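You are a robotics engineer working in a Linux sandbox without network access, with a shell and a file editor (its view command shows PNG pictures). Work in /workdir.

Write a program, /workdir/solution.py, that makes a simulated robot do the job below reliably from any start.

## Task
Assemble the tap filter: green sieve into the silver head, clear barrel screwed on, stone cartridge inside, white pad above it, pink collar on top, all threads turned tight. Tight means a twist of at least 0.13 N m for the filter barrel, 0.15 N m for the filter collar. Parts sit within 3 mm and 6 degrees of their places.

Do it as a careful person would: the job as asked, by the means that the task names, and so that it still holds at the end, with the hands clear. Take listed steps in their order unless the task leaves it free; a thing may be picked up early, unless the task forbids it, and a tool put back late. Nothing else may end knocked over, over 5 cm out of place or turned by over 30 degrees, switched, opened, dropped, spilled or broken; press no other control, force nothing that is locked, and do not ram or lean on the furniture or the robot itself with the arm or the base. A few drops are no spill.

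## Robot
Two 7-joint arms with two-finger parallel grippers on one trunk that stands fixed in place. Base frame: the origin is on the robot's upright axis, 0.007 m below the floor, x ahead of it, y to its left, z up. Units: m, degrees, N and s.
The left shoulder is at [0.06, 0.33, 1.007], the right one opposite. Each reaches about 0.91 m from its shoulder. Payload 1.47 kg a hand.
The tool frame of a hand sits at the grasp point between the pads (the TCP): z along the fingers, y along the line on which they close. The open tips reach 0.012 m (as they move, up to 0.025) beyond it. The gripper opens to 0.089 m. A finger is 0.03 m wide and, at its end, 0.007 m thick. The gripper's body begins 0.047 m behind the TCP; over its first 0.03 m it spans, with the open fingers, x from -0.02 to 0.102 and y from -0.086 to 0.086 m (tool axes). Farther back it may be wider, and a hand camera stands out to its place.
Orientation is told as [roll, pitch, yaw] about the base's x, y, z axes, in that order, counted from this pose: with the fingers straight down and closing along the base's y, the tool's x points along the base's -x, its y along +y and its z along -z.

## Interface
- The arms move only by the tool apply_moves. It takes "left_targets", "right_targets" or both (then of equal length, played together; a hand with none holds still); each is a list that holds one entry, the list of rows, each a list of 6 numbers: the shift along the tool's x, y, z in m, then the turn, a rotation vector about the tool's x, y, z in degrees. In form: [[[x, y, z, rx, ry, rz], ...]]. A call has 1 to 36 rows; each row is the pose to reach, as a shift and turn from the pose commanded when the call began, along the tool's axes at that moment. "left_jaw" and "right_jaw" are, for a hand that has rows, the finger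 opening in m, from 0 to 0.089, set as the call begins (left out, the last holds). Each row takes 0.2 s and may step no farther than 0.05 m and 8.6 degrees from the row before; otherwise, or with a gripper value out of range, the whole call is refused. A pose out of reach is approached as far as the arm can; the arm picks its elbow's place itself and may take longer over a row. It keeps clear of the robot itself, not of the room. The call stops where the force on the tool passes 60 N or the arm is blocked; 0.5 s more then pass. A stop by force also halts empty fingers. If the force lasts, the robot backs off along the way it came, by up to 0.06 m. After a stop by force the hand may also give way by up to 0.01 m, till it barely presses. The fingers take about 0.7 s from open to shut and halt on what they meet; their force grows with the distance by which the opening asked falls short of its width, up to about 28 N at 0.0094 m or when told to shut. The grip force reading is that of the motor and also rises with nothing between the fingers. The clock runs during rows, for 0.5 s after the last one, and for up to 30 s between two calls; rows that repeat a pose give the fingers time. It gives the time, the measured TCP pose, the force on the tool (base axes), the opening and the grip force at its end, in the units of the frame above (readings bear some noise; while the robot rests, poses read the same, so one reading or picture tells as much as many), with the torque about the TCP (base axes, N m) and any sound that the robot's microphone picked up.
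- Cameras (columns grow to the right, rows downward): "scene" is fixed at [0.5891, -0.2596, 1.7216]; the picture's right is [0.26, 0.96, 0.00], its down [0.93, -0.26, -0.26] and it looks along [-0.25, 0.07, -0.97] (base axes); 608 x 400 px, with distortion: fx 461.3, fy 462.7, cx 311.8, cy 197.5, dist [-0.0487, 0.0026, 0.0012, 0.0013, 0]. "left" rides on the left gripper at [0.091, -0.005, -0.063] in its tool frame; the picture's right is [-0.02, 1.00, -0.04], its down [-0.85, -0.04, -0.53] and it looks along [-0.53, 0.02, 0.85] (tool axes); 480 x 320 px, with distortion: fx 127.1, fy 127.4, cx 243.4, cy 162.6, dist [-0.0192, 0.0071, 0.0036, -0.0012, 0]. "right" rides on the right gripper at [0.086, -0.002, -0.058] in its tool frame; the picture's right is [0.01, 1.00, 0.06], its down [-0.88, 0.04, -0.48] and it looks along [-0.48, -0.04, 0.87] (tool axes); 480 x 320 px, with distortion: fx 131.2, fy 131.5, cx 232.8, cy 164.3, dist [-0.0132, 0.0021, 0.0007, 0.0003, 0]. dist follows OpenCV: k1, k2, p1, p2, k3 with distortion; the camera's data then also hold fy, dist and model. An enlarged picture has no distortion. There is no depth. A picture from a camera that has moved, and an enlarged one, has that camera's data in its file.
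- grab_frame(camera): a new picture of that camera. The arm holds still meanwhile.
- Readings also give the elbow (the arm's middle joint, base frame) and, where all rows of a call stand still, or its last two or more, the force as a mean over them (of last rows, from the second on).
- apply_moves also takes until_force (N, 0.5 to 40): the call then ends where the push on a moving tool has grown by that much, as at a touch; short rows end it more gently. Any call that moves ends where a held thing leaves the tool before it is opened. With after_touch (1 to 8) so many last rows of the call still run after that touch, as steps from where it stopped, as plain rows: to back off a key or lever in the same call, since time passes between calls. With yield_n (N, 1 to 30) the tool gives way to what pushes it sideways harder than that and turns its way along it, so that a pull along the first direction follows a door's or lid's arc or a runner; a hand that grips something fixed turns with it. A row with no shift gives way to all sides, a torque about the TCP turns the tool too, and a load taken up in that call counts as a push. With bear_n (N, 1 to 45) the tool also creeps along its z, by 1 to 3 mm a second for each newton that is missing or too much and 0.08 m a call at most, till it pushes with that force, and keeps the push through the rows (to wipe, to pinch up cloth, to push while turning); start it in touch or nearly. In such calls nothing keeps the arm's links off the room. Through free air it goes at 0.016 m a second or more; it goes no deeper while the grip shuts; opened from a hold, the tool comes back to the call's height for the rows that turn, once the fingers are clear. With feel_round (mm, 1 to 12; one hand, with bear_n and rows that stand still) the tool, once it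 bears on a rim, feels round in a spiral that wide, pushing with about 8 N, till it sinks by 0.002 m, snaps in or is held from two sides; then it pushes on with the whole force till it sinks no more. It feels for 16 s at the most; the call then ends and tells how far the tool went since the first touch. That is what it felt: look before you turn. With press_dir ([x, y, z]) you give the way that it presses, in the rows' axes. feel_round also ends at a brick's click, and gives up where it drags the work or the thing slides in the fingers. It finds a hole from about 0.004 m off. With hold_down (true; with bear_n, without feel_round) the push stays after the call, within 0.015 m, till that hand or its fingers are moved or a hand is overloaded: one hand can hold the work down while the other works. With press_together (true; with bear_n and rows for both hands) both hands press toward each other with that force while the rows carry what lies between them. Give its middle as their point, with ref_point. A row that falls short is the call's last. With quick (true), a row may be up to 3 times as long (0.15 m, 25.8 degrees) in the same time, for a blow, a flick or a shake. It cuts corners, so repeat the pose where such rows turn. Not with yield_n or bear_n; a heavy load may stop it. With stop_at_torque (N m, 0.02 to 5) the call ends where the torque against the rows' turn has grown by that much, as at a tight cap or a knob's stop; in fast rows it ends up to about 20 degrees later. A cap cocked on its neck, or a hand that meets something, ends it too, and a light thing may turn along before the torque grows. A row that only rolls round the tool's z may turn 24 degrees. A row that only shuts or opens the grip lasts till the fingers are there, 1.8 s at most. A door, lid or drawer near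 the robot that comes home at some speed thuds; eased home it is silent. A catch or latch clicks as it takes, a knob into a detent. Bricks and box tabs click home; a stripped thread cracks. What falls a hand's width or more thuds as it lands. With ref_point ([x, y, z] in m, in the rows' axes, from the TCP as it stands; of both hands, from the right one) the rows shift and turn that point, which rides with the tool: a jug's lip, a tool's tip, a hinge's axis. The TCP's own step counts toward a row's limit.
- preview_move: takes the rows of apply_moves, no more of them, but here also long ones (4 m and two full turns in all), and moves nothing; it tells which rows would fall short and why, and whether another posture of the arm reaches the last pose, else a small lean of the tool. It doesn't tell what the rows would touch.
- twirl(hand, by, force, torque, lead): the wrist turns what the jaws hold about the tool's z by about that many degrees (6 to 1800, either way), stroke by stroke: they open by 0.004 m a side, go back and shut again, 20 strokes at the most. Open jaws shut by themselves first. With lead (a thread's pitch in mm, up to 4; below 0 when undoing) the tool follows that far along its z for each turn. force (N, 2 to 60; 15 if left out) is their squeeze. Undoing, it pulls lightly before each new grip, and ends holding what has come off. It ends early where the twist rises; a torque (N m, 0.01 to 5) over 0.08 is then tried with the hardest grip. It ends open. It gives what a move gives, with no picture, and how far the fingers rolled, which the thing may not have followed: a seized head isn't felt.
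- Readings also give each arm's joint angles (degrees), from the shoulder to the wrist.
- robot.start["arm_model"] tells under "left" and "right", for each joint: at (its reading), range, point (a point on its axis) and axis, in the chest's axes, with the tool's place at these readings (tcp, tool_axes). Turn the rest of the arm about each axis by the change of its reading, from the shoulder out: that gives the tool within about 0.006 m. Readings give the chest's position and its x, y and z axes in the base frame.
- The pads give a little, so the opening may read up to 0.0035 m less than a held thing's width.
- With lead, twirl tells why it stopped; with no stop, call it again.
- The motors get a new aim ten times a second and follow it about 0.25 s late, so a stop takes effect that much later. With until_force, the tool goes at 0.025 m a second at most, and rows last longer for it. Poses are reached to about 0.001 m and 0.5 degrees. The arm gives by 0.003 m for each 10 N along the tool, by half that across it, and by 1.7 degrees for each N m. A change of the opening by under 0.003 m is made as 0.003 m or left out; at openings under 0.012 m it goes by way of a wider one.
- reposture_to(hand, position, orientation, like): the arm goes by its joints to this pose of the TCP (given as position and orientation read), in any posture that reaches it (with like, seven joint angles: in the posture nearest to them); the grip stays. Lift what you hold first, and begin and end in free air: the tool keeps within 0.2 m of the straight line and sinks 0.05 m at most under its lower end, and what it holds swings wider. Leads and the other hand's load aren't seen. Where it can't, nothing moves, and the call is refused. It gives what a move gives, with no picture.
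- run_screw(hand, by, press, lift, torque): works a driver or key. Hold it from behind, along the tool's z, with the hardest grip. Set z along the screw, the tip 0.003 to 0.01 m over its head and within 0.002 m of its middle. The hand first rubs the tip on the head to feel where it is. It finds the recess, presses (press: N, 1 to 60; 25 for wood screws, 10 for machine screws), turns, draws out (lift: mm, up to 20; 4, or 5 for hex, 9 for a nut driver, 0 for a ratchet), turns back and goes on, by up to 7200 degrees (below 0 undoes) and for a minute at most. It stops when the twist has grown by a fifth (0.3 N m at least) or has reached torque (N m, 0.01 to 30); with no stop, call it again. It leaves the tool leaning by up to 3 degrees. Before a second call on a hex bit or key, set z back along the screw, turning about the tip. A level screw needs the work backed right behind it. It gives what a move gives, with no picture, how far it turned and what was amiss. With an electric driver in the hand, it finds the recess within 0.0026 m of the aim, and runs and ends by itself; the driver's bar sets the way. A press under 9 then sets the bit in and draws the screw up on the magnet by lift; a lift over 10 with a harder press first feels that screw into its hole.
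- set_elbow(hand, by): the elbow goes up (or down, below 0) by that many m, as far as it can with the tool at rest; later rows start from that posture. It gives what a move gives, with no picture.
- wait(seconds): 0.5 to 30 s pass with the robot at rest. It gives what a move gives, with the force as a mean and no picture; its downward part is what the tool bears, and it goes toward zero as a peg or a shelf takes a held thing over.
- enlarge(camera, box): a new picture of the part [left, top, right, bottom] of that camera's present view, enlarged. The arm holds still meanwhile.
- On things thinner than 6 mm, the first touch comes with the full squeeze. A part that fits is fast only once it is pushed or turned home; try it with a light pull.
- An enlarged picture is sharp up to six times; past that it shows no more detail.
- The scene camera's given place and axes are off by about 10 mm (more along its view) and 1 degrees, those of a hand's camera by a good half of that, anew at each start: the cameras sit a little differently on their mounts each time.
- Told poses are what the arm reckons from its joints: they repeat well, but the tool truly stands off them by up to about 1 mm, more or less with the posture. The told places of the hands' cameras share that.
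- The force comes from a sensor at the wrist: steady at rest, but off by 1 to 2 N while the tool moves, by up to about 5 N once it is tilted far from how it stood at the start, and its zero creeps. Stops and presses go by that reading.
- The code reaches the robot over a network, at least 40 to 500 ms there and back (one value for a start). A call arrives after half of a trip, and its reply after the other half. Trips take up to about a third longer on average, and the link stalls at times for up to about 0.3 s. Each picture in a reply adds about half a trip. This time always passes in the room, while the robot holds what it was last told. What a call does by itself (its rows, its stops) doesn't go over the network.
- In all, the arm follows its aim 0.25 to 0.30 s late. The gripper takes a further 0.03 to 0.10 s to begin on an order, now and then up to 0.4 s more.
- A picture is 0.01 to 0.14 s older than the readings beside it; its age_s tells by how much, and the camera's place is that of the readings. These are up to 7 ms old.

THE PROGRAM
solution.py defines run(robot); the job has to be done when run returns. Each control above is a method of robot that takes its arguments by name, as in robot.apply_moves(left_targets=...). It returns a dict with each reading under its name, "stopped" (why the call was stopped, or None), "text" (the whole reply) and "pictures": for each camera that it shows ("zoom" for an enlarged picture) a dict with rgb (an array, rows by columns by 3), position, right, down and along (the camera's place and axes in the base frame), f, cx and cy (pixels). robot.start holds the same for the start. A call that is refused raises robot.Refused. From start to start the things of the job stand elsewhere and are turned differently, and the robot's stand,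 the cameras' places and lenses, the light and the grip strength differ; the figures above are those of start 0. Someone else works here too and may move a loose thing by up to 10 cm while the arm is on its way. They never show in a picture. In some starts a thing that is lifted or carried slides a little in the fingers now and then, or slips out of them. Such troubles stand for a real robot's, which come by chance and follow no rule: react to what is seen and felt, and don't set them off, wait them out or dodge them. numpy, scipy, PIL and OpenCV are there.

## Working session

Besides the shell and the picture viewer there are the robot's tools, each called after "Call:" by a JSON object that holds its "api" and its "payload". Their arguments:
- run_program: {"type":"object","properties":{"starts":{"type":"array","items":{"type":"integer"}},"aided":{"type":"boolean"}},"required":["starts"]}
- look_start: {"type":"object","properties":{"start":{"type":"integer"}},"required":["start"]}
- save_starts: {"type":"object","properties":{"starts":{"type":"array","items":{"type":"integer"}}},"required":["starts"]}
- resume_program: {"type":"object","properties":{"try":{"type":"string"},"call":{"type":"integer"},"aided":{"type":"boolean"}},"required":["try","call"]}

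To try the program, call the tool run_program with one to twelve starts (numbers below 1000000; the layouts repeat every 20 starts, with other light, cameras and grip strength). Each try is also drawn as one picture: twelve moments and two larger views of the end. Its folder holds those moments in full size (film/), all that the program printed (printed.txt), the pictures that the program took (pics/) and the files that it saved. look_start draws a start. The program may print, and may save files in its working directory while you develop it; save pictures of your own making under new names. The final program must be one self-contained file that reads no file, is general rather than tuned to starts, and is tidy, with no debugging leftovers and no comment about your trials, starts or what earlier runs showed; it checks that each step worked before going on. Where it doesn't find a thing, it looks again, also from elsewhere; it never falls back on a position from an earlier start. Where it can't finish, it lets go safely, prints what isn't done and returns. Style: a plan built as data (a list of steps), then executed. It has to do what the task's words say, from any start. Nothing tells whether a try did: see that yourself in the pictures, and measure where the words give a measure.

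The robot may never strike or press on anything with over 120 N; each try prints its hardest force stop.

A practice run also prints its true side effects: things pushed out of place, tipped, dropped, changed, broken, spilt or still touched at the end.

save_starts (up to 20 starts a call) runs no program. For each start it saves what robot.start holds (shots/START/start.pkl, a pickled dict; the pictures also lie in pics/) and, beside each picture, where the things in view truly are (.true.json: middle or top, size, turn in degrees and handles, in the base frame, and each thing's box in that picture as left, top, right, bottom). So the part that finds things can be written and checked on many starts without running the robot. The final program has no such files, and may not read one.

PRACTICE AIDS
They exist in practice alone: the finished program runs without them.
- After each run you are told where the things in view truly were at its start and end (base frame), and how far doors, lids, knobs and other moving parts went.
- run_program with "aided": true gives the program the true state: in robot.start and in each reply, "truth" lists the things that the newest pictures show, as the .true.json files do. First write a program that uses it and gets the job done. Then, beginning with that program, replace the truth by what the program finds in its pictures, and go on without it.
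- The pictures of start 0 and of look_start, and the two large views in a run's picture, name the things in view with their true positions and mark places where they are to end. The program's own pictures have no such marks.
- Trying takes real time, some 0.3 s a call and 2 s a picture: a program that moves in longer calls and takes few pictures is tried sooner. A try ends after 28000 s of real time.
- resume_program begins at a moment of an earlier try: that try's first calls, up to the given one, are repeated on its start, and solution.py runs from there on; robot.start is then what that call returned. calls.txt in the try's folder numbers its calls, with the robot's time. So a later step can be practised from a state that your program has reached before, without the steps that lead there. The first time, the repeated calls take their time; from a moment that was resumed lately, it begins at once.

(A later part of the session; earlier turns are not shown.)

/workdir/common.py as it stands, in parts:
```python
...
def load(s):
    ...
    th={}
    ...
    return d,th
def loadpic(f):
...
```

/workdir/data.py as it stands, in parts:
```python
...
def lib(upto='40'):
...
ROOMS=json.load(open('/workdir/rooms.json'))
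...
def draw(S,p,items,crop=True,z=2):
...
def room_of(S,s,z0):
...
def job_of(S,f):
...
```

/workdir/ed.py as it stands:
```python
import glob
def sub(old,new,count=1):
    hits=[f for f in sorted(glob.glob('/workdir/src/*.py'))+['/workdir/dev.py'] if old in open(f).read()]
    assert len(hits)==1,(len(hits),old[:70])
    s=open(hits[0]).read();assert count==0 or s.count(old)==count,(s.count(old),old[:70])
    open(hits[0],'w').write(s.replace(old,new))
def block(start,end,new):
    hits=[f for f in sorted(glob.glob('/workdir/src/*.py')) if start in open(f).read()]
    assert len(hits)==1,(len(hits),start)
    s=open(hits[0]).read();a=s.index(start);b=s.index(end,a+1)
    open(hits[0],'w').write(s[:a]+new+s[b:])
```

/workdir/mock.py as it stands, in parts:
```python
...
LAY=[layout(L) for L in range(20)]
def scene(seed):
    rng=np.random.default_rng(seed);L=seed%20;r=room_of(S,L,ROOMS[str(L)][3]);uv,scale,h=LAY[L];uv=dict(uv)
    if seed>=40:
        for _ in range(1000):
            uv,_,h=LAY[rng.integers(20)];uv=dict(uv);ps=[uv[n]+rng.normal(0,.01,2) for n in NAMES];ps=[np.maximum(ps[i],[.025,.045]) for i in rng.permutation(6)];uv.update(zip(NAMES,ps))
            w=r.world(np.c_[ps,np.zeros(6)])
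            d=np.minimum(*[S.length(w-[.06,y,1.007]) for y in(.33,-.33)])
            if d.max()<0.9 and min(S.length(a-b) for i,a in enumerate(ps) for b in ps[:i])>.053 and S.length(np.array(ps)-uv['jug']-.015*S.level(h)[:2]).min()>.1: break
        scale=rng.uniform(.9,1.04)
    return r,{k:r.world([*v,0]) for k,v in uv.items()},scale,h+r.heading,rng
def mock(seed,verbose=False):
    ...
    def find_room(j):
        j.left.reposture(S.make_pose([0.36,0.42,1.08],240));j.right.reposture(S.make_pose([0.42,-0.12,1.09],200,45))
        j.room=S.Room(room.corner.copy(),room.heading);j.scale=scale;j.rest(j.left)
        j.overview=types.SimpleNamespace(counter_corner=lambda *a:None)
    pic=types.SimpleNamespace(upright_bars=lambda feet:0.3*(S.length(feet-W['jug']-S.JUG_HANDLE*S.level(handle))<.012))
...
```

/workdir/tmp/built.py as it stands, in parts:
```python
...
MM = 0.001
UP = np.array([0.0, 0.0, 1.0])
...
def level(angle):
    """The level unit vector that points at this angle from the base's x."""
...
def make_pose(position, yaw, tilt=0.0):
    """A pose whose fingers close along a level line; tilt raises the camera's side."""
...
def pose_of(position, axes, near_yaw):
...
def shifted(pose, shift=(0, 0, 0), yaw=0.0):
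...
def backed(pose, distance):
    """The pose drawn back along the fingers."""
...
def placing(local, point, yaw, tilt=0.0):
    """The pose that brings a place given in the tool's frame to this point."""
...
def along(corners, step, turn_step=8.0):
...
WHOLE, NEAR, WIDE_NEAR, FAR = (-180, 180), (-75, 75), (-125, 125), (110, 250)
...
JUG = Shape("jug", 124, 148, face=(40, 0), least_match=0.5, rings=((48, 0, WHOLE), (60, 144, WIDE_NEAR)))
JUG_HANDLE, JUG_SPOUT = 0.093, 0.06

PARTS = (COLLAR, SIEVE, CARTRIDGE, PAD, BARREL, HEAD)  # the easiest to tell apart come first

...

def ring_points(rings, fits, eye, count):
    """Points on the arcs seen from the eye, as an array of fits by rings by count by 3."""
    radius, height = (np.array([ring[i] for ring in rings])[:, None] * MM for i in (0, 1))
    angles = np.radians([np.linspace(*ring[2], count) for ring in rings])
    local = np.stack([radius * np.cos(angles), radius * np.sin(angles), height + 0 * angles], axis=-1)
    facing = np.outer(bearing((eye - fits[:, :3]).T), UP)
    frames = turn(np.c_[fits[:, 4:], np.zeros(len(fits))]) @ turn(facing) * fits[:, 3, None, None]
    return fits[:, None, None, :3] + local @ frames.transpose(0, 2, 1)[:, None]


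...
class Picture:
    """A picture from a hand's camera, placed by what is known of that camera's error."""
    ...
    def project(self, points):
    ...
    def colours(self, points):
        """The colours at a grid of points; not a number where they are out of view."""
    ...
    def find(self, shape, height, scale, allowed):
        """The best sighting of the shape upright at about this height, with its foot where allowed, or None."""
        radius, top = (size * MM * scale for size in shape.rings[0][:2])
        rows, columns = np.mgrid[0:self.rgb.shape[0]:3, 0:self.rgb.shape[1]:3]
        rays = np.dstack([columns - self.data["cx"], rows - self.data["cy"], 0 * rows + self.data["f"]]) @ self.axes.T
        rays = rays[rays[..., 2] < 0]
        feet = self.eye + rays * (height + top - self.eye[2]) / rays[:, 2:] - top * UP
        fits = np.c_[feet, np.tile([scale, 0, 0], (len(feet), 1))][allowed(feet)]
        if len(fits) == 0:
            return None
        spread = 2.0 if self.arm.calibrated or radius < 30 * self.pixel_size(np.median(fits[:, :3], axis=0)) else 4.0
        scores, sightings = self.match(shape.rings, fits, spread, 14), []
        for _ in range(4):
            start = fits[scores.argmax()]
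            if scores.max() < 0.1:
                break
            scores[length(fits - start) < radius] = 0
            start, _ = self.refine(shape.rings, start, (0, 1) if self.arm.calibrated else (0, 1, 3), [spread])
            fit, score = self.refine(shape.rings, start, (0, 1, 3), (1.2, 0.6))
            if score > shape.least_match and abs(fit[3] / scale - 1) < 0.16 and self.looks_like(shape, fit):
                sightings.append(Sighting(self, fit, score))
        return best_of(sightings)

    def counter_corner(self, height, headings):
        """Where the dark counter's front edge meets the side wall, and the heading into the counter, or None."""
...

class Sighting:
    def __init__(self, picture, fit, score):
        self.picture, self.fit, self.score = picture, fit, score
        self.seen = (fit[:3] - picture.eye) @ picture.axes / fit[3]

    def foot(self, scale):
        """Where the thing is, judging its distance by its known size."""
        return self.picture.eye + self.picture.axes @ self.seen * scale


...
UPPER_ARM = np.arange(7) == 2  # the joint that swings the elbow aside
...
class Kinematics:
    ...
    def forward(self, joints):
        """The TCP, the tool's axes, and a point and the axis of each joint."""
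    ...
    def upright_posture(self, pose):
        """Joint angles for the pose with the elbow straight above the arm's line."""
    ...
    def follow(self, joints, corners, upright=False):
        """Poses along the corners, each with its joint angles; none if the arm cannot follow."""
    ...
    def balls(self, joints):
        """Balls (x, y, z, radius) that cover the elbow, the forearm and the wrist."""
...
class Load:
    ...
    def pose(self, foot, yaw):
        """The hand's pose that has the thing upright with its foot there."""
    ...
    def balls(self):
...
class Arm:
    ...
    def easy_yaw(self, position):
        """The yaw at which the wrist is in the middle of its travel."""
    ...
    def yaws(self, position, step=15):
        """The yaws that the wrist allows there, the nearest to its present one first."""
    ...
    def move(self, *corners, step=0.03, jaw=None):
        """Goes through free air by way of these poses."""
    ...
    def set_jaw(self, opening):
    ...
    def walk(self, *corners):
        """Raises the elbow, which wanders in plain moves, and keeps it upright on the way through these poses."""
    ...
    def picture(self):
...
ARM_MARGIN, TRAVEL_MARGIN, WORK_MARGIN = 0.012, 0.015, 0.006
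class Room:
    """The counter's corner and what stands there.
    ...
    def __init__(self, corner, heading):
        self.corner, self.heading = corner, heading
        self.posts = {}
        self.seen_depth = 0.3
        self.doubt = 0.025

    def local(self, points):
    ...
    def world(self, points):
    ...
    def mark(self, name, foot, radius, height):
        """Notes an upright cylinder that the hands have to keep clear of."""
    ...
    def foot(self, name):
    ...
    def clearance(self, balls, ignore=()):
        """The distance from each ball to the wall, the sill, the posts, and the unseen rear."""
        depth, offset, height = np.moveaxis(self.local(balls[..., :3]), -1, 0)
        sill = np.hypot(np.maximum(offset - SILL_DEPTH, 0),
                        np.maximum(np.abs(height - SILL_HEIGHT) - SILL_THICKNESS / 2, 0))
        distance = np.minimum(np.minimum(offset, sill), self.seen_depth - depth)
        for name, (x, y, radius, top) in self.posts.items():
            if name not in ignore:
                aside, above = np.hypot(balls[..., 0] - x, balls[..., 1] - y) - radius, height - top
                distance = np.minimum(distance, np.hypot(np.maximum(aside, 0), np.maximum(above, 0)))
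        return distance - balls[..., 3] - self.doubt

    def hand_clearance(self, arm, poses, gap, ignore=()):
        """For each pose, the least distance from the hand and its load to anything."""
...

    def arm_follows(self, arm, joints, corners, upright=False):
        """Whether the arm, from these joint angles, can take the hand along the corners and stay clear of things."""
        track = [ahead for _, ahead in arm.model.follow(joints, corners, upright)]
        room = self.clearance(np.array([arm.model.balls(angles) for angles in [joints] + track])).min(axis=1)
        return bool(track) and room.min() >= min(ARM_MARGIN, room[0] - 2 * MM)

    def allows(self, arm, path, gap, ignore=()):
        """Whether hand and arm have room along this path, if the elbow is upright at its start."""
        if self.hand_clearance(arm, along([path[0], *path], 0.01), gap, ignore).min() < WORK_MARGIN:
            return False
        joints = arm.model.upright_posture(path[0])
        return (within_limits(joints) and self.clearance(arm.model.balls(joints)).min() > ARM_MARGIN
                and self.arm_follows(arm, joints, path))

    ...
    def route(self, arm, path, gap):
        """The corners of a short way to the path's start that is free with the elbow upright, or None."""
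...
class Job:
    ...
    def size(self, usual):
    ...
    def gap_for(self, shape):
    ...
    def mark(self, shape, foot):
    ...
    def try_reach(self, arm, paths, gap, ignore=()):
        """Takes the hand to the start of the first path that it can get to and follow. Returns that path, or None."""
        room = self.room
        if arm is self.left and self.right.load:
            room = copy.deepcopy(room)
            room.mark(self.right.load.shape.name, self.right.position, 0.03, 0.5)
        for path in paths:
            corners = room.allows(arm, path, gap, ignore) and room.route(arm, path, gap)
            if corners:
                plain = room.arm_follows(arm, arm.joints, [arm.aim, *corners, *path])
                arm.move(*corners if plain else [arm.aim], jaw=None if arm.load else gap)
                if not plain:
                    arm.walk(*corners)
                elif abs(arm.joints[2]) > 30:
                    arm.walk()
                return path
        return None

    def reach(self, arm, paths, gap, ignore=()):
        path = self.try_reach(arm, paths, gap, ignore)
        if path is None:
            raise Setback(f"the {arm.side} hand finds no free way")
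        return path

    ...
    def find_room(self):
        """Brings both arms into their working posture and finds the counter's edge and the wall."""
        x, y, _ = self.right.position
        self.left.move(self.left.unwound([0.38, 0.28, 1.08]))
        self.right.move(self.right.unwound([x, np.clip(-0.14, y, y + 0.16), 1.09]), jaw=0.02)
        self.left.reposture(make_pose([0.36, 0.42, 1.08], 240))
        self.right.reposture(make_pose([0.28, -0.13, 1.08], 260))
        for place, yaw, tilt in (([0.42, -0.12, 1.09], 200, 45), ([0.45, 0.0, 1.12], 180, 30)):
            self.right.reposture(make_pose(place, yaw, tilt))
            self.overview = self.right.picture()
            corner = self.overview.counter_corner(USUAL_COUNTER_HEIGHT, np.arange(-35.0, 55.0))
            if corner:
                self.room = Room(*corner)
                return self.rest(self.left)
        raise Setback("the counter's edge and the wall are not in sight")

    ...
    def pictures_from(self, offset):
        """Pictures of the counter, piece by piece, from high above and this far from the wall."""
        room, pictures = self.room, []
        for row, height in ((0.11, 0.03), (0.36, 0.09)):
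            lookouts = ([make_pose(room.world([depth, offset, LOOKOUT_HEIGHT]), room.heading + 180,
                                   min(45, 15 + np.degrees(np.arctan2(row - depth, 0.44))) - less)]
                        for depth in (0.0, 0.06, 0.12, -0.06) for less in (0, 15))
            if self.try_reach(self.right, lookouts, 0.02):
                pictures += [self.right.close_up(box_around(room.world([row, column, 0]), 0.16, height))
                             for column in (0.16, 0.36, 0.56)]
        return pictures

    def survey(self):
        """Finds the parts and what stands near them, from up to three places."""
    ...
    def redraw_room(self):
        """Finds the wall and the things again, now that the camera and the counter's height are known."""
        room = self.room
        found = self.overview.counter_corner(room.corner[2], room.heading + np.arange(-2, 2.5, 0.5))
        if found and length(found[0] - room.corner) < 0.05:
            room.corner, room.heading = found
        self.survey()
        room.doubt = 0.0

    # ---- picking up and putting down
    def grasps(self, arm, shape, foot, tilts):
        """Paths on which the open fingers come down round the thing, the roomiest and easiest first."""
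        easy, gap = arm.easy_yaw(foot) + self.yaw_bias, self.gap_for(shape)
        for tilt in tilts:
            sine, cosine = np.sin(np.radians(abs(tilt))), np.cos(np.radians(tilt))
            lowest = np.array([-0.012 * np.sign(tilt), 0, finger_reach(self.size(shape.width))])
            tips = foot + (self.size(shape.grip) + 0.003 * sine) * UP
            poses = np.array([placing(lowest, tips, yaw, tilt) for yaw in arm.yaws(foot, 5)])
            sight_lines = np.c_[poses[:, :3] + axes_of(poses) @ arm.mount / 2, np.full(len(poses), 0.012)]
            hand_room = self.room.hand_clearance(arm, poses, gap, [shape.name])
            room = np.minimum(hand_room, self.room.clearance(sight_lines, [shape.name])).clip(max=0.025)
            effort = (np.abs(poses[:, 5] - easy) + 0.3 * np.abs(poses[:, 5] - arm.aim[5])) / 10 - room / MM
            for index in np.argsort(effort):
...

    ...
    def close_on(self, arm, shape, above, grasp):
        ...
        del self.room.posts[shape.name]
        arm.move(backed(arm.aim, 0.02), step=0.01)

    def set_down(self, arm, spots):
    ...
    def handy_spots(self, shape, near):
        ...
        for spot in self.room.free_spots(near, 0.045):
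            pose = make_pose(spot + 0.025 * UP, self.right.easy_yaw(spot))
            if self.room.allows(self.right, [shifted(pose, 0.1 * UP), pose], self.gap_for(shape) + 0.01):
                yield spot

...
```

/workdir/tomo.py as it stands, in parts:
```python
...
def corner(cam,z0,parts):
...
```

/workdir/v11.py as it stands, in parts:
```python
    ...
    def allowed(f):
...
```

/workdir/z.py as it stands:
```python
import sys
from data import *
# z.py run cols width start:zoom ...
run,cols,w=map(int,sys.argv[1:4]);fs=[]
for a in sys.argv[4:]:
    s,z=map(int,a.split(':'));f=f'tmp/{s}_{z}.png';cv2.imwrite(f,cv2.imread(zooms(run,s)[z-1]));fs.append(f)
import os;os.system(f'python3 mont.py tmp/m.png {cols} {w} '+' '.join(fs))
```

```bash
cd /workdir && grep -h "camera" runs/033_start7{6,7}/log.txt; grep -h "pick pad\|pick sieve" runs/033_start77/log.txt; cat > m6.py <<'E'
from data import *
import pickle,re
S=lib('50');np.set_printoptions(precision=0,suppress=True,linewidth=200)
for d in sorted(glob.glob('runs/0[23][369]_start*')):
    s=int(d.split('start')[1])
    if not glob.glob(d+'/log.txt'): continue
    L=open(d+'/log.txt').read().split('\n');c=[l for l in L if ' camera [' in l]
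    if not c: continue
    start=pickle.load(open(f'shots/{s%20}/start.pkl','rb'));job=S.Job(types.SimpleNamespace(start=start))
    job.right.camera_error=np.array(c[0].split('[')[1].split(']')[0].split(),float)*[.001,.001,.001,1,1,1]
    p=S.Picture(job.right,loadpic(sorted(glob.glob(d+'/pics/*_right.png'))[1]));h=np.degrees(ROOMS[str(s%20)][0]);room=S.Room(*p.counter_corner(ROOMS[str(s%20)][3],h+np.arange(-3.,3,.5)));room.doubt=0;room.seen_depth=1
    m=job.right.model;Q=[np.array(l.split('[')[-1].strip(' ]\n').split(),float) for l in L if 'pick ' in l and 'right call' in l]
    Q=[q for q in Q if len(q)==7]
    if s==76 and '033' in d:
        q=np.array([5,63,14,41,-13,77,-86.]);tcp,tool,*_=m.forward(q);pose=S.pose_of(tcp,tool,250);Q.append(m.follow(q,[pose,S.shifted(pose,.06*S.level(pose[5]))])[-1][1])
    for f in glob.glob(d+'/plays.pkl'): Q+=[x[4] for x in pickle.load(open(f,'rb'))[1][3:] if x[0]=='right']
    if not Q: continue
    C=np.array([room.clearance(m.balls(q)) for q in Q]).min(0)
    if C.min()<.025: print(d,C*1000)
E
python3 m6.py
```

```text
## call 19 t=42 cpu=5 calibrate the right camera
## call 18 t=42 cpu=5 calibrate the right camera
   camera [-0.61  4.2  -3.03  0.09 -0.4  -0.33] 1.015 0.762 9
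   pick sieve right call 46 uv [0.23 0.07] yaw-easy -60 tilt 35 [-12  19  -4 120 -51  44 112]
   pick sieve right call 57 uv [0.22 0.42] yaw-easy 15 tilt 0 [-17  28  27 105 -16  51  -4]
   pick sieve right call 83 uv [0.22 0.42] yaw-easy 45 tilt 0 [-15  27  25 106 -15  50 -35]
   pick pad right call 223 uv [0.4  0.09] yaw-easy -0 tilt 50 [-28  35   6 123   6 -28  -8]
   pick pad right call 246 uv [0.26 0.18] yaw-easy 15 tilt 35 [ -3  14 -11 132  91   8 -98]
   pick pad right call 259 uv [0.2  0.18] yaw-easy -75 tilt 0 [ 18  22 -39 118  19  46  62]Traceback (most recent call last):
  File "/workdir/m6.py", line 12, in <module>
    m=job.right.model;Q=[np.array(l.split('[')[-1].strip(' ]\n').split(),float) for l in L if 'pick ' in l and 'right call' in l]
                         ~~~~~~~~^^^^^^^^^^^^^^^^^^^^^^^^^^^^^^^^^^^^^^^^^^^^^^
ValueError: could not convert string to float: '0.12]'
```

```bash
cd /workdir && sed -i "s/and 'right call' in l\]/and 'right call' in l and l.endswith(']')]/; s/    if not c: continue/    c=c or ['[0 0 0 0 0 0]']/" m6.py && python3 m6.py; grep -h MAP runs/033_start76/log.txt | head -1; python3 - <<'E'
import cv2,glob
fs=sorted(glob.glob('/workdir/runs/033_start76/film/*'));print(len(fs),cv2.imread(fs[0]).shape)
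E
```

```text
runs/033_start76 [62. 88. 12. 74. 62. 29. 59.  4. 48. 13.]
runs/033_start77 [132. 154.  75.  99.  58.  25.  91.  35.  28.  31.]
runs/033_start78 [65. 97. 28. 95. 84. 55. 99. 24. 76. 64.]
runs/039_start61 [ 92. 129.  51. 109. 102.  60.  95.  24.  44.  47.]
runs/039_start70 [ 67.  94.  25.  80. 124.  66.  98.  24.  37.  42.]
runs/039_start73 [54. 86. 16. 56. 74. 39. 63. 15. 77. 75.]
runs/039_start76 [ 97. 132.  60. 101.  92.  52.  88.  19.  72.  49.]
runs/039_start78 [57. 91. 15. 73. 61. 37. 90. 11. 60. 59.]
   MAP col[-4.  1.] sie[-5. -1.] car[-6.  2.] pad[-6.  1.] bar[-5. -3.] hea[-5. -2.] z0 7.0 scale 0.970/1.035
12 (400, 640, 3)
```

```bash
cd /workdir && python3 - <<'E'
from ed import *
block('''    def arm_follows(''','''    def allows(''','''    def arm_follows(self, arm, joints, corners, upright=False, stray=90):
        """Whether the arm, from these joint angles, can take the hand along the corners and stay clear of things."""
        track = np.array([joints] + [ahead for _, ahead in arm.model.follow(joints, corners, upright)])
        if len(track) == 1 or np.abs(track[:, UPPER_ARM]).max() > stray:
            return False
        room = self.clearance(np.array([arm.model.balls(angles) for angles in track])).min(axis=1)
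        return room.min() >= min(ARM_MARGIN, room[0] - 2 * MM)

''')
block('''        for path in paths:
            corners = room.allows''','''    def reach(self''','''        for path in itertools.islice((path for path in paths if room.allows(arm, path, gap, ignore)), 12):
            corners = room.route(arm, path, gap)
            if corners:
                jaw = None if arm.load else gap
                if room.arm_follows(arm, arm.joints, [arm.aim, *corners, *path], stray=35):
                    arm.move(*corners, jaw=jaw)
                else:
                    arm.set_jaw(jaw)
                    arm.walk(*corners)
                return path
        return None

''')
sub("for depth in (0.0, 0.06, 0.12, -0.06) for","for depth in (0.0, 0.06, 0.12, -0.06, 0.18) for")
sub("self.seen_depth = 0.3\n","self.seen_depth = 0.38\n")
sub('''            room.corner, room.heading = found
        self.survey()
        room.doubt = 0.0''','''            room.corner, room.heading = found
        room.doubt = 0.01
        self.survey()
        room.doubt = 0.0''')
sub('''            tips = foot + (self.size(shape.grip) + 0.003 * sine) * UP
            poses = np.array([placing(lowest, tips, yaw, tilt) for yaw in arm.yaws(foot, 5)])''','''            tips = foot + (self.size(shape.grip) + 0.003 * sine) * UP
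            beyond = np.sign(tilt) * max(abs(tilt) - 40, 0) * MM / 4
            poses = np.array([placing(lowest, tips - beyond * level(yaw), yaw, tilt) for yaw in arm.yaws(foot, 5)])''')
sub("        arm.move(backed(arm.aim, 0.02), step=0.01)\n","        arm.move(shifted(above, shift) if tilt else backed(arm.aim, 0.02), step=0.01)\n")
sub('''            pose = make_pose(spot + 0.025 * UP, self.right.easy_yaw(spot))
            if self.room.allows(self.right, [shifted(pose, 0.1 * UP), pose], self.gap_for(shape) + 0.01):''','''            yaw = self.right.easy_yaw(spot)
            path = [make_pose(spot + 0.12 * UP - 0.015 * level(yaw), yaw), make_pose(spot + 0.025 * UP, yaw)]
            if self.room.allows(self.right, path, self.gap_for(shape) + 0.01):''')
E
cat > m8.py <<'E'
from data import *
import collections
S=lib('50');np.set_printoptions(precision=3,suppress=True,linewidth=200)
j=job_of(S,'runs/033_start77/state230.pkl');room=j.room;arm=j.right;arm.load=None;j.mark(S.PAD,np.array([.727,-.627,room.corner[2]]));room.corner+=.005*S.level(room.heading+90)
print({k:room.local(np.r_[v[:2],0])[:2].round(3).tolist() for k,v in room.posts.items()})
for p in j.grasps(arm,S.PAD,room.foot('pad'),S.TILTS):
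    C=[]
    for pose in p:
        q=arm.model.upright_posture(pose);c=room.clearance(arm.model.balls(q));C+=[c.argmin(),round(c.min()*1000),int(q[5])]
    h=room.hand_clearance(arm,S.along(p,.01),j.gap_for(S.PAD),['pad']).min()
    if min(C[1],C[4])>0 and h>0: print(round(p[1][3:5]@S.level(p[1][5]+90)[:2]),round(p[1][5]-arm.easy_yaw(room.foot('pad'))),round(h*1000),[int(c) for c in C],room.allows(arm,p,j.gap_for(S.PAD),['pad']))
E
python3 m8.py; python3 m1.py 60 52 76 124 89
```

```text
{'timer': [0.298, 0.507], 'jug': [0.309, 0.276], 'collar': [0.106, 0.404], 'handle 312': [0.38, 0.226], 'spout 312': [0.26, 0.311], 'head': [0.103, 0.276], 'pad': [0.414, 0.084]}
40 -35 3 [7, 44, 28, 9, 6, 25] False
45 0 15 [7, 4, -17, 5, 8, -15] False
50 0 17 [5, 17, -26, 5, 16, -23] True
55 0 18 [5, 19, -36, 5, 28, -31] True
55 -20 1 [6, 32, 23, 9, 4, 20] False
60 0 17 [5, 27, -45, 4, 29, -39] True
60 -5 17 [6, 10, -45, 6, 29, -39] False
60 -10 14 [6, 4, 24, 5, 5, 19] False
60 -15 8 [6, 23, 26, 5, 12, 22] False
64 0 9 [6, 17, -52, 4, 30, -44] True
64 5 9 [4, 9, -52, 4, 6, -44] False
64 -10 9 [6, 16, 31, 5, 13, 26] False
64 -15 5 [6, 36, 33, 5, 22, 28] False
60 FAIL 1s hops 30 work[0.09 0.17] sie:r10 SB[screw the barrel on: the right hand finds no free way]x1
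   right pictures_from<survey<attempt {'lim2': 5, 'arm2': 5} at [0.12 0.34 0.34] q[ 27. -26.   0. 121.   1.  87.  29.]
   right reach<bring_over<screw_on {'arm7': 10, 'lim4': 13} at [0.182 0.635 0.076] q[ 45.  29.   6. 100.  -4.  51.   2.]
52 ok 2s hops 107 work[0.1  0.28] sie:r30 car:r45 pad:r20

76 ok 5s hops 43 work[0.12 0.31] bar:r10 car:r40 pad:r10 col:r30

124 FAIL 2s hops 17 work[0.43 0.09] hea:r64 SB[stand the head where there is room: the right hand finds no free way]x1
   right reach<set_down<make_room {'hand': 76} at [0.353 0.126 0.063] q[  -3.   44.   -0.   95. -141.   27.  153.]
89 FAIL 3s hops 30 work[0.21 0.43] hea:r30 SB[put the sieve into the head: neither hand can get at the sieve]x1
   right pick<lift<take {'hand': 27, 'arm7': 8, 'arm8': 7, 'track': 4, 'arm6': 11, 'route': 1, 'lim5': 2, 'arm4': 1, 'lim7': 2} at [0.203 0.459 0.081] q[ 20.  40.  27.  87. -48.  74. 128.]
   left pick<lift<take {'hand': 43, 'noik': 32} at [0.119 0.439 0.226] q[ 45.  22.  -4.  85.   2.  73. -93.]
```

```bash
cd /workdir && cat > m9.py <<'E'
from data import *
S=lib('50');np.set_printoptions(precision=2,suppress=True,linewidth=200);other={}
for L in range(20):
    T={}
    for f in glob.glob(f'shots/{L}/pics/*.true.json')+glob.glob(f'shots/{L+20}/pics/*.true.json'):
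        for t in json.load(open(f))['things']: T[t['name']]=t
    for f in glob.glob(f'runs/022_start{L+40}/truth0.json'): T.update({t['name']:t for t in json.load(open(f)).values()})
    r=room_of(S,L,ROOMS[str(L)][3])
    for k,t in T.items():
        if 'filter' not in k and 'size' in t: other[k]=t['size']
    C={}
    for f in glob.glob(f'runs/022_start{L+40}/meta.json'):
        for m in json.load(open(f)): C.update(m['truth'])
    if 'rice cooker' in T: C['cooker']=T['rice cooker']['centre']
    if 'cooker' in C: print(L,r.local(np.array(C['cooker'])),r.local(np.array(T['filter pad']['centre']))[:2],T.get('rice cooker',{}).get('size'),end='; ')
print(other,C.keys())
E
python3 m9.py; python3 z.py 39 4 380 77:4 73:4 61:4 78:4 70:4 72:4 76:4 77:5
```

```text
5 [0.6  0.22 0.09] [0.09 0.26] None; 7 [0.62 0.25 0.1 ] [0.19 0.41] None; 8 [0.62 0.18 0.1 ] [0.06 0.16] None; 11 [0.6  0.2  0.09] [0.26 0.3 ] None; 12 [0.64 0.14 0.09] [0.18 0.16] None; {'stone cartridge': [0.039, 0.039, 0.033], 'kitchen timer': [0.062, 0.062, 0.034], 'measuring jug': [0.173, 0.12, 0.145], 'kitchen scale': [0.17, 0.22, 0.018], 'rice cooker lid': [0.231, 0.227, 0.061]} dict_keys([])
```

View /workdir/tmp/m.png

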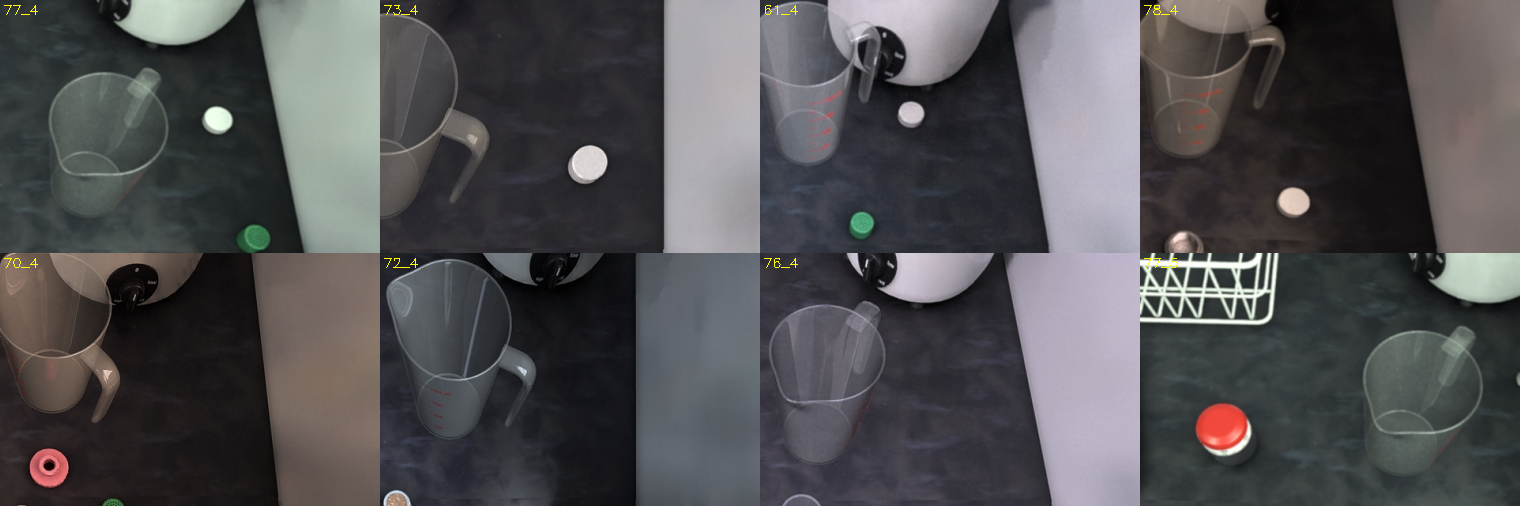

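```bash
cd /workdir && cat > c1.py <<'E'
from data import *
S=lib('50');np.set_printoptions(precision=3,suppress=True,linewidth=200)
arm=types.SimpleNamespace(camera_error=np.zeros(6),calibrated=True);seen=set();ims=[]
TRUE={5:(.6,.22),7:(.62,.25),8:(.62,.18),11:(.6,.2),12:(.64,.14)}
def bright(p,feet):
    fits=np.c_[feet,np.tile([1,0,0],(len(feet),1))]
    inner,outer=np.moveaxis(np.log(p.colours(S.ring_points(((92,20,(-80,80)),(112,15,(-80,80))),fits,p.eye,24).reshape(len(fits),-1,3)).mean(axis=2)).reshape(-1,2,24),1,0)
    return np.nan_to_num(inner-outer).clip(0,.6).mean(axis=1)
for d in sorted(glob.glob('runs/0[23][369]_start*')):
    s=int(d.split('start')[1]);fs=sorted(glob.glob(d+'/pics/*_right.png'))
    if s%20 in seen or len(fs)<2 or not glob.glob(d+'/log.txt'): continue
    seen.add(s%20);p=S.Picture(arm,loadpic(fs[1]));r=room_of(S,s,ROOMS[str(s%20)][3])
    g=np.array([(u,v,0) for u in np.arange(.45,.8,.005) for v in np.arange(.1,.4,.005)]);sc=bright(p,r.world(g));b=g[sc>sc.max()-.02].mean(0)
    print(s%20,b[:2],'%.2f'%sc.max(),TRUE.get(s%20,''),end='; ')
    im=draw(S,p,[(((115,80,S.WHOLE),(102,18,S.NEAR)),np.r_[r.world(b),1,0,0],'')],z=2);x,y=(p.project(r.world(b)+.05*S.UP)*2).astype(int)
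    ims.append(cv2.getRectSubPix(im.clip(0,255).astype(np.uint8),(150,150),(int(x),int(y))))
ims+=[0*ims[0]]*(20-len(ims));cv2.imwrite('tmp/m.png',np.vstack([np.hstack(ims[:10]),np.hstack(ims[10:])]))
E
python3 c1.py
```

```text
6 [0.644 0.26 ] 0.51 ; 7 [0.588 0.255] 0.49 (0.62, 0.25); 0 [0.604 0.197] 0.59 ; 1 [0.546 0.19 ] 0.51 ; 2 [0.632 0.162] 0.53 ; 3 [0.58  0.201] 0.60 ; 4 [0.637 0.167] 0.52 ; 5 [0.573 0.247] 0.48 (0.6, 0.22); 8 [0.618 0.203] 0.50 (0.62, 0.18); 9 [0.633 0.203] 0.44 ; 10 [0.616 0.22 ] 0.39 ; 11 [0.573 0.217] 0.53 (0.6, 0.2); 12 [0.635 0.13 ] 0.46 (0.64, 0.14); 13 [0.635 0.226] 0.56 ; 14 [0.583 0.178] 0.49 ; 15 [0.547 0.194] 0.52 ; 16 [0.621 0.135] 0.50 ; 17 [0.64  0.173] 0.54 ; 18 [0.639 0.272] 0.40 ; 19 [0.668 0.243] 0.49 ; 
```

View /workdir/tmp/m.png

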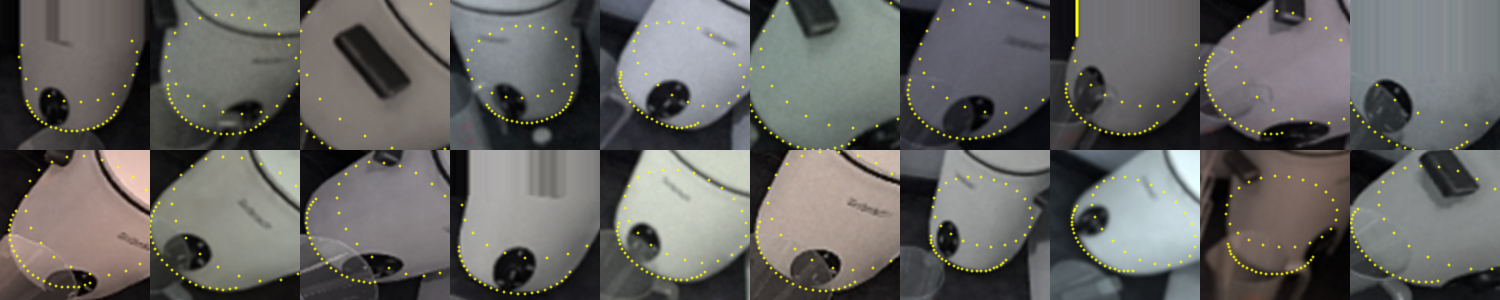

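```bash
cd /workdir && python3 - <<'E'
from ed import *
sub('''

class Sighting:''','''
    def light_bodies(self, feet, radius):
        """For each foot, how clearly a light body of this radius stands out there against the counter."""
        rings = [(radius - 10, 20, NEAR), (radius + 10, 15, NEAR)]
        points = ring_points(rings, upright_fits(feet, 1.0), self.eye, 24)
        inside, outside = (np.log(self.colours(points[:, ring]).mean(axis=2)) for ring in (0, 1))
        return np.nan_to_num(inside - outside).clip(0, 0.6).mean(axis=1)


class Sighting:''')
sub("np.c_[feet, np.tile([scale, 0, 0], (len(feet), 1))][allowed(feet)]","upright_fits(feet[allowed(feet)], scale)")
sub('''def ring_points(''','''def upright_fits(feet, scale):
    return np.c_[feet, np.tile([scale, 0, 0], (len(feet), 1))]


def ring_points(''')
sub("JUG_HANDLE, JUG_SPOUT = 0.093, 0.06\n","JUG_HANDLE, JUG_SPOUT = 0.093, 0.06\nCOOKER_BASE, COOKER_REACH = 102, 0.14\n")
sub("        self.seen_depth = 0.38\n","        self.seen_depth, self.cooker = 0.38, None\n")
sub('''        distance = np.minimum(np.minimum(offset, sill), self.seen_depth - depth)
''','''        rear = self.seen_depth - depth
        if self.cooker is not None:
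            behind, beside = depth - self.cooker[0], offset - self.cooker[1]
            rear = np.maximum(rear, np.minimum(np.hypot(behind, beside) - COOKER_REACH, COOKER_REACH - beside))
        distance = np.min([offset, sill, rear], axis=0)
''')
sub('''        room.doubt = 0.01
''','''        places = np.array(list(itertools.product(np.arange(0.45, 0.8, 0.005), np.arange(0.1, 0.4, 0.005), [0])))
        bodies = self.overview.light_bodies(room.world(places), COOKER_BASE)
        room.cooker = places[bodies.argmax()] if bodies.max() > 0.33 else None
        room.doubt = 0.01
''')
sub("            self.overview = self.right.picture()\n","            self.overview = self.right.picture()\n")
E
sed -i 's/counter_corner=lambda \*a:None)/counter_corner=lambda *a:None,light_bodies=lambda f,r:1-S.length(f-room.world([*COOK[seed%20],0])))/; s/^def scene(seed):/COOK={6:(.644,.26),7:(.588,.255),0:(.604,.197),1:(.546,.19),2:(.632,.162),3:(.58,.2),4:(.637,.167),5:(.573,.247),8:(.618,.203),9:(.633,.203),10:(.616,.22),11:(.573,.217),12:(.635,.13),13:(.635,.226),14:(.583,.178),15:(.547,.194),16:(.621,.135),17:(.64,.173),18:(.639,.272),19:(.668,.243)}\n&/' mock.py
sed -i 's/^print({k:room/room.cooker=[.64,.173];0 and print({k:room/; s/if min(C\[1\],C\[4\])>0 and h>0/if min(C[1],C[4])>8 and h>.005/' m8.py; python3 m8.py | head -30; (timeout 560 python3 mock.py 0 20 v | cut -c1-150)
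```

```text
0 ok 2s hops 69 work[0.17 0.29] hea:r20 sie:r30
1 ok 7s hops 49 work[0.13 0.25] sie:r20 bar:r-30 pad:l64
2 ok 4s hops 28 work[0.14 0.33] bar:r20
3 ok 2s hops 86 work[0.18 0.63] car:r10
4 ok 1s hops 34 work[0.18 0.35] col:r40
5 ok 4s hops 66 work[0.12 0.43] bar:r20 col:r30
6 ok 4s hops 16 work[0.19 0.43] hea:r20
7 ok 2s hops 39 work[0.24 0.49] col:r10
8 ok 1s hops 121 work[0.18 0.33] 
9 ok 2s hops 78 work[0.11 0.27] hea:r20 pad:r-30
10 ok 1s hops 57 work[0.2 0.5] 
11 ok 1s hops 142 work[0.17 0.3 ] 
12 ok 1s hops 11 work[0.19 0.49] 
13 ok 3s hops 52 work[0.1  0.31] sie:r20 car:r10 pad:r30 col:r30
14 ok 1s hops 112 work[0.13 0.22] pad:r30
15 ok 1s hops 58 work[0.09 0.27] pad:r-20
16 ok 2s hops 54 work[0.08 0.33] bar:r10 car:r-40 pad:r20
17 ok 2s hops 150 work[0.1  0.28] sie:r30 bar:r10 pad:r20
18 ok 3s hops 2 work[0.19 0.32] car:r10 pad:r10
19 ok 1s hops 59 work[0.15 0.39] col:r20
failed 0 of 20Traceback (most recent call last):
  File "/workdir/m8.py", line 9, in <module>
    q=arm.model.upright_posture(pose);c=room.clearance(arm.model.balls(q));C+=[c.argmin(),round(c.min()*1000),int(q[5])]
                                                       ~~~~~~~~~~~~~~~^^^
  File "/workdir/tmp/built.py", line 439, in balls
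    tcp, tool, points, axes = self.forward(joints)
                              ~~~~~~~~~~~~^^^^^^^^
  File "/workdir/tmp/built.py", line 395, in forward
    turns = turn(self.axes * (joints - self.rest)[:, None])
                              ~~~~~~~^~~~~~~~~~~
TypeError: unsupported operand type(s) for -: 'NoneType' and 'float'
```

```bash
cd /workdir && ls && wc -l src/* && cat src/10_base.py src/15_parts.py
```

```text
build.sh
c1.py
common.py
data.py
dev.py
ed.py
exp
l1.py
m1.py
m2.py
m3.py
m4.py
m5.py
m6.py
m7.py
m8.py
m9.py
mock.py
mont.py
p1.py
p2.py
p3.py
pics
rooms.json
runs
sb.sh
shots
solution.py
src
start0
tmp
tomo.py
v1.py
v10.py
v11.py
v12.py
v13.py
v14.py
v15.py
v2.py
v3.py
v4.py
v5.py
v6.py
v7.py
v8.py
v9.py
w1.py
w2.py
z.py
  103 src/10_base.py
   56 src/15_parts.py
  204 src/20_vision.py
  283 src/30_arm.py
  131 src/40_room.py
  625 src/50_job.py
 1402 total
"""Assembles the tap filter with two arms.

The right hand finds the parts with its camera, stands the head on a free spot and
stacks the rest on it. The left hand holds the head while a thread is turned tight,
and fetches what the right one cannot reach. The job itself is the list PLAN at the
end of this file.

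Lengths are in m and angles in degrees. A pose is [x, y, z, lean x, lean y, yaw]:
the hand points down, is turned by yaw, and then leans by that rotation vector.
"""
import copy
import itertools
from dataclasses import dataclass, replace

import cv2
import numpy as np
from scipy.optimize import least_squares
from scipy.spatial.transform import Rotation


class Setback(Exception):
    """Something did not go as meant; the step may be tried again."""


# ---------------------------------------------------------------- geometry

MM = 0.001
UP = np.array([0.0, 0.0, 1.0])
FINGERS_DOWN = np.diag([-1.0, 1.0, -1.0])


def length(vector):
    return np.linalg.norm(vector, axis=-1)


def level(angle):
    """The level unit vector that points at this angle from the base's x."""
    angle = np.radians(angle)
    return np.stack([np.cos(angle), np.sin(angle), np.zeros_like(angle)], axis=-1)


def bearing(vector):
    return np.degrees(np.arctan2(vector[1], vector[0]))


def turn(rotation_vector):
    return Rotation.from_rotvec(rotation_vector, degrees=True).as_matrix()


def turn_vector(matrix):
    return Rotation.from_matrix(matrix).as_rotvec(degrees=True)


def make_pose(position, yaw, tilt=0.0):
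    """A pose whose fingers close along a level line; tilt raises the camera's side."""
    return np.r_[position, tilt * level(yaw + 90)[:2], yaw]


def axes_of(pose):
    """The tool's axes, as columns, for one pose or many."""
    pose = np.asarray(pose)
    return turn(pose[..., 3:] * [1, 1, 0]) @ turn(pose[..., 3:] * UP) @ FINGERS_DOWN


def lean_of(direction):
    """The level rotation vector that takes straight up to this direction."""
    axis = np.cross(UP, direction)
    return axis / max(length(axis), 1e-9) * np.degrees(np.arctan2(length(axis), direction[2]))


def pose_of(position, axes, near_yaw):
    lean = lean_of(-axes[:, 2])
    yaw = bearing(-(turn(-lean) @ axes)[:, 0])
    return np.r_[position, lean[:2], near_yaw + (yaw - near_yaw + 180) % 360 - 180]


def shifted(pose, shift=(0, 0, 0), yaw=0.0):
    return pose + np.r_[shift, 0, 0, yaw]


def backed(pose, distance):
    """The pose drawn back along the fingers."""
    return shifted(pose, -distance * axes_of(pose)[:, 2])


def placing(local, point, yaw, tilt=0.0):
    """The pose that brings a place given in the tool's frame to this point."""
    pose = make_pose(point, yaw, tilt)
    return shifted(pose, -axes_of(pose) @ local)


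def between(start, goal, step, turn_step=8.0):
    """Evenly spaced poses after start, up to goal."""
    change = goal - start
    angle = np.hypot(length(change[3:5]), change[5]) + 0.3 * min(length(change[3:5]), abs(change[5]))
    count = int(max(1, np.ceil(length(change[:3]) / step), np.ceil(angle / turn_step)))
    return start + np.outer(np.arange(1, count + 1) / count, change)


def along(corners, step, turn_step=8.0):
    return np.vstack([between(a, b, step, turn_step) for a, b in zip(corners, corners[1:])])


# ---------------------------------------------------------------- the things

WHOLE, NEAR, WIDE_NEAR, FAR = (-180, 180), (-75, 75), (-125, 125), (110, 250)
ANY = (-9, 9)


@dataclass(frozen=True)
class Shape:
    """A round thing at its usual size. Lengths are in mm, heights count from its foot."""
    name: str
    width: float
    height: float
    rings: tuple                   # its edges: radius, height, and the arc that a camera sees
    face: tuple                    # radius and height of the ring on which its colour is judged
    redness: tuple = (-0.17, 0.17)  # this and the next two: ranges, as logarithms of ratios
    blueness: tuple = (-0.3, 0.2)
    lightness: tuple = ANY
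    least_match: float = 0.8
    grip: float = 4.0              # how high the fingertips take it
    seat: float = 0.0              # how high its foot sits in the finished filter
    threaded: bool = False


HEAD = Shape("head", 47.7, 25.0, face=(12, 25), least_match=0.55, threaded=True,
             rings=((20.2, 25.2, WHOLE), (24.0, 17.1, WIDE_NEAR), (22.7, 0.8, NEAR),
                    (16.6, 25.0, WHOLE), (16.5, 18.0, FAR)))
SIEVE = Shape("sieve", 31.65, 20.3, face=(13, 20), redness=(-2, -0.17), blueness=(-2, 0), grip=12, seat=4.2,
              rings=((16.1, 20.5, WHOLE), (15.9, 1.5, NEAR)))
BARREL = Shape("barrel", 47.0, 53.9, face=(22, 54), grip=34, seat=16.7, threaded=True,
               rings=((24.0, 54.5, WHOLE), (20.9, 54.3, WHOLE), (23.9, 1.6, NEAR), (20.9, 2.1, FAR)))
CARTRIDGE = Shape("cartridge", 39.7, 33.3, face=(10, 33), redness=(0.1, 0.7), blueness=(-0.9, -0.1), grip=21, seat=24.9,
                  rings=((20.0, 33.6, WHOLE), (15.4, 34.7, WHOLE), (19.8, 2.6, NEAR)))
PAD = Shape("pad", 39.5, 10.9, face=(13, 11), lightness=(0.2, 9), least_match=1.35, grip=1.5, seat=58.2,
            rings=((19.8, 10.8, WHOLE), (19.7, 2.3, NEAR)))
COLLAR = Shape("collar", 54.2, 26.0, face=(21, 14), redness=(0.08, 0.85), blueness=(-0.15, 0.5), seat=61.5, threaded=True,
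               rings=((27.6, 13.7, WHOLE), (8.1, 25.9, WHOLE), (13.0, 27.3, WHOLE), (27.8, 2.2, NEAR)))
TIMER = Shape("timer", 64, 58, face=(20, 52), redness=(0.7, 9), blueness=ANY, least_match=0.6,
              rings=((31.5, 48, WHOLE), (31.5, 37, NEAR)))
JUG = Shape("jug", 124, 148, face=(40, 0), least_match=0.5, rings=((48, 0, WHOLE), (60, 144, WIDE_NEAR)))
JUG_HANDLE, JUG_SPOUT = 0.093, 0.06
COOKER_BASE, COOKER_REACH = 102, 0.14

PARTS = (COLLAR, SIEVE, CARTRIDGE, PAD, BARREL, HEAD)  # the easiest to tell apart come first


def stacked(parts):
    """How these parts, from the head upward, look when they are put together."""
    top, casing = parts[-1], [part for part in parts if part.threaded][-1]
    if top is HEAD:
        return HEAD
    edges = [(casing, 0), (casing, 1), (HEAD, 2)] + ([] if top is casing else [(top, 0)])
    rings = [(part.rings[i][0], part.rings[i][1] + part.seat, part.rings[i][2]) for part, i in edges]
    return replace(top, name=HEAD.name, width=casing.width, height=casing.seat + casing.height, rings=tuple(rings),
                   face=(top.face[0], top.face[1] + top.seat), least_match=0.5, grip=casing.seat + casing.grip)
```

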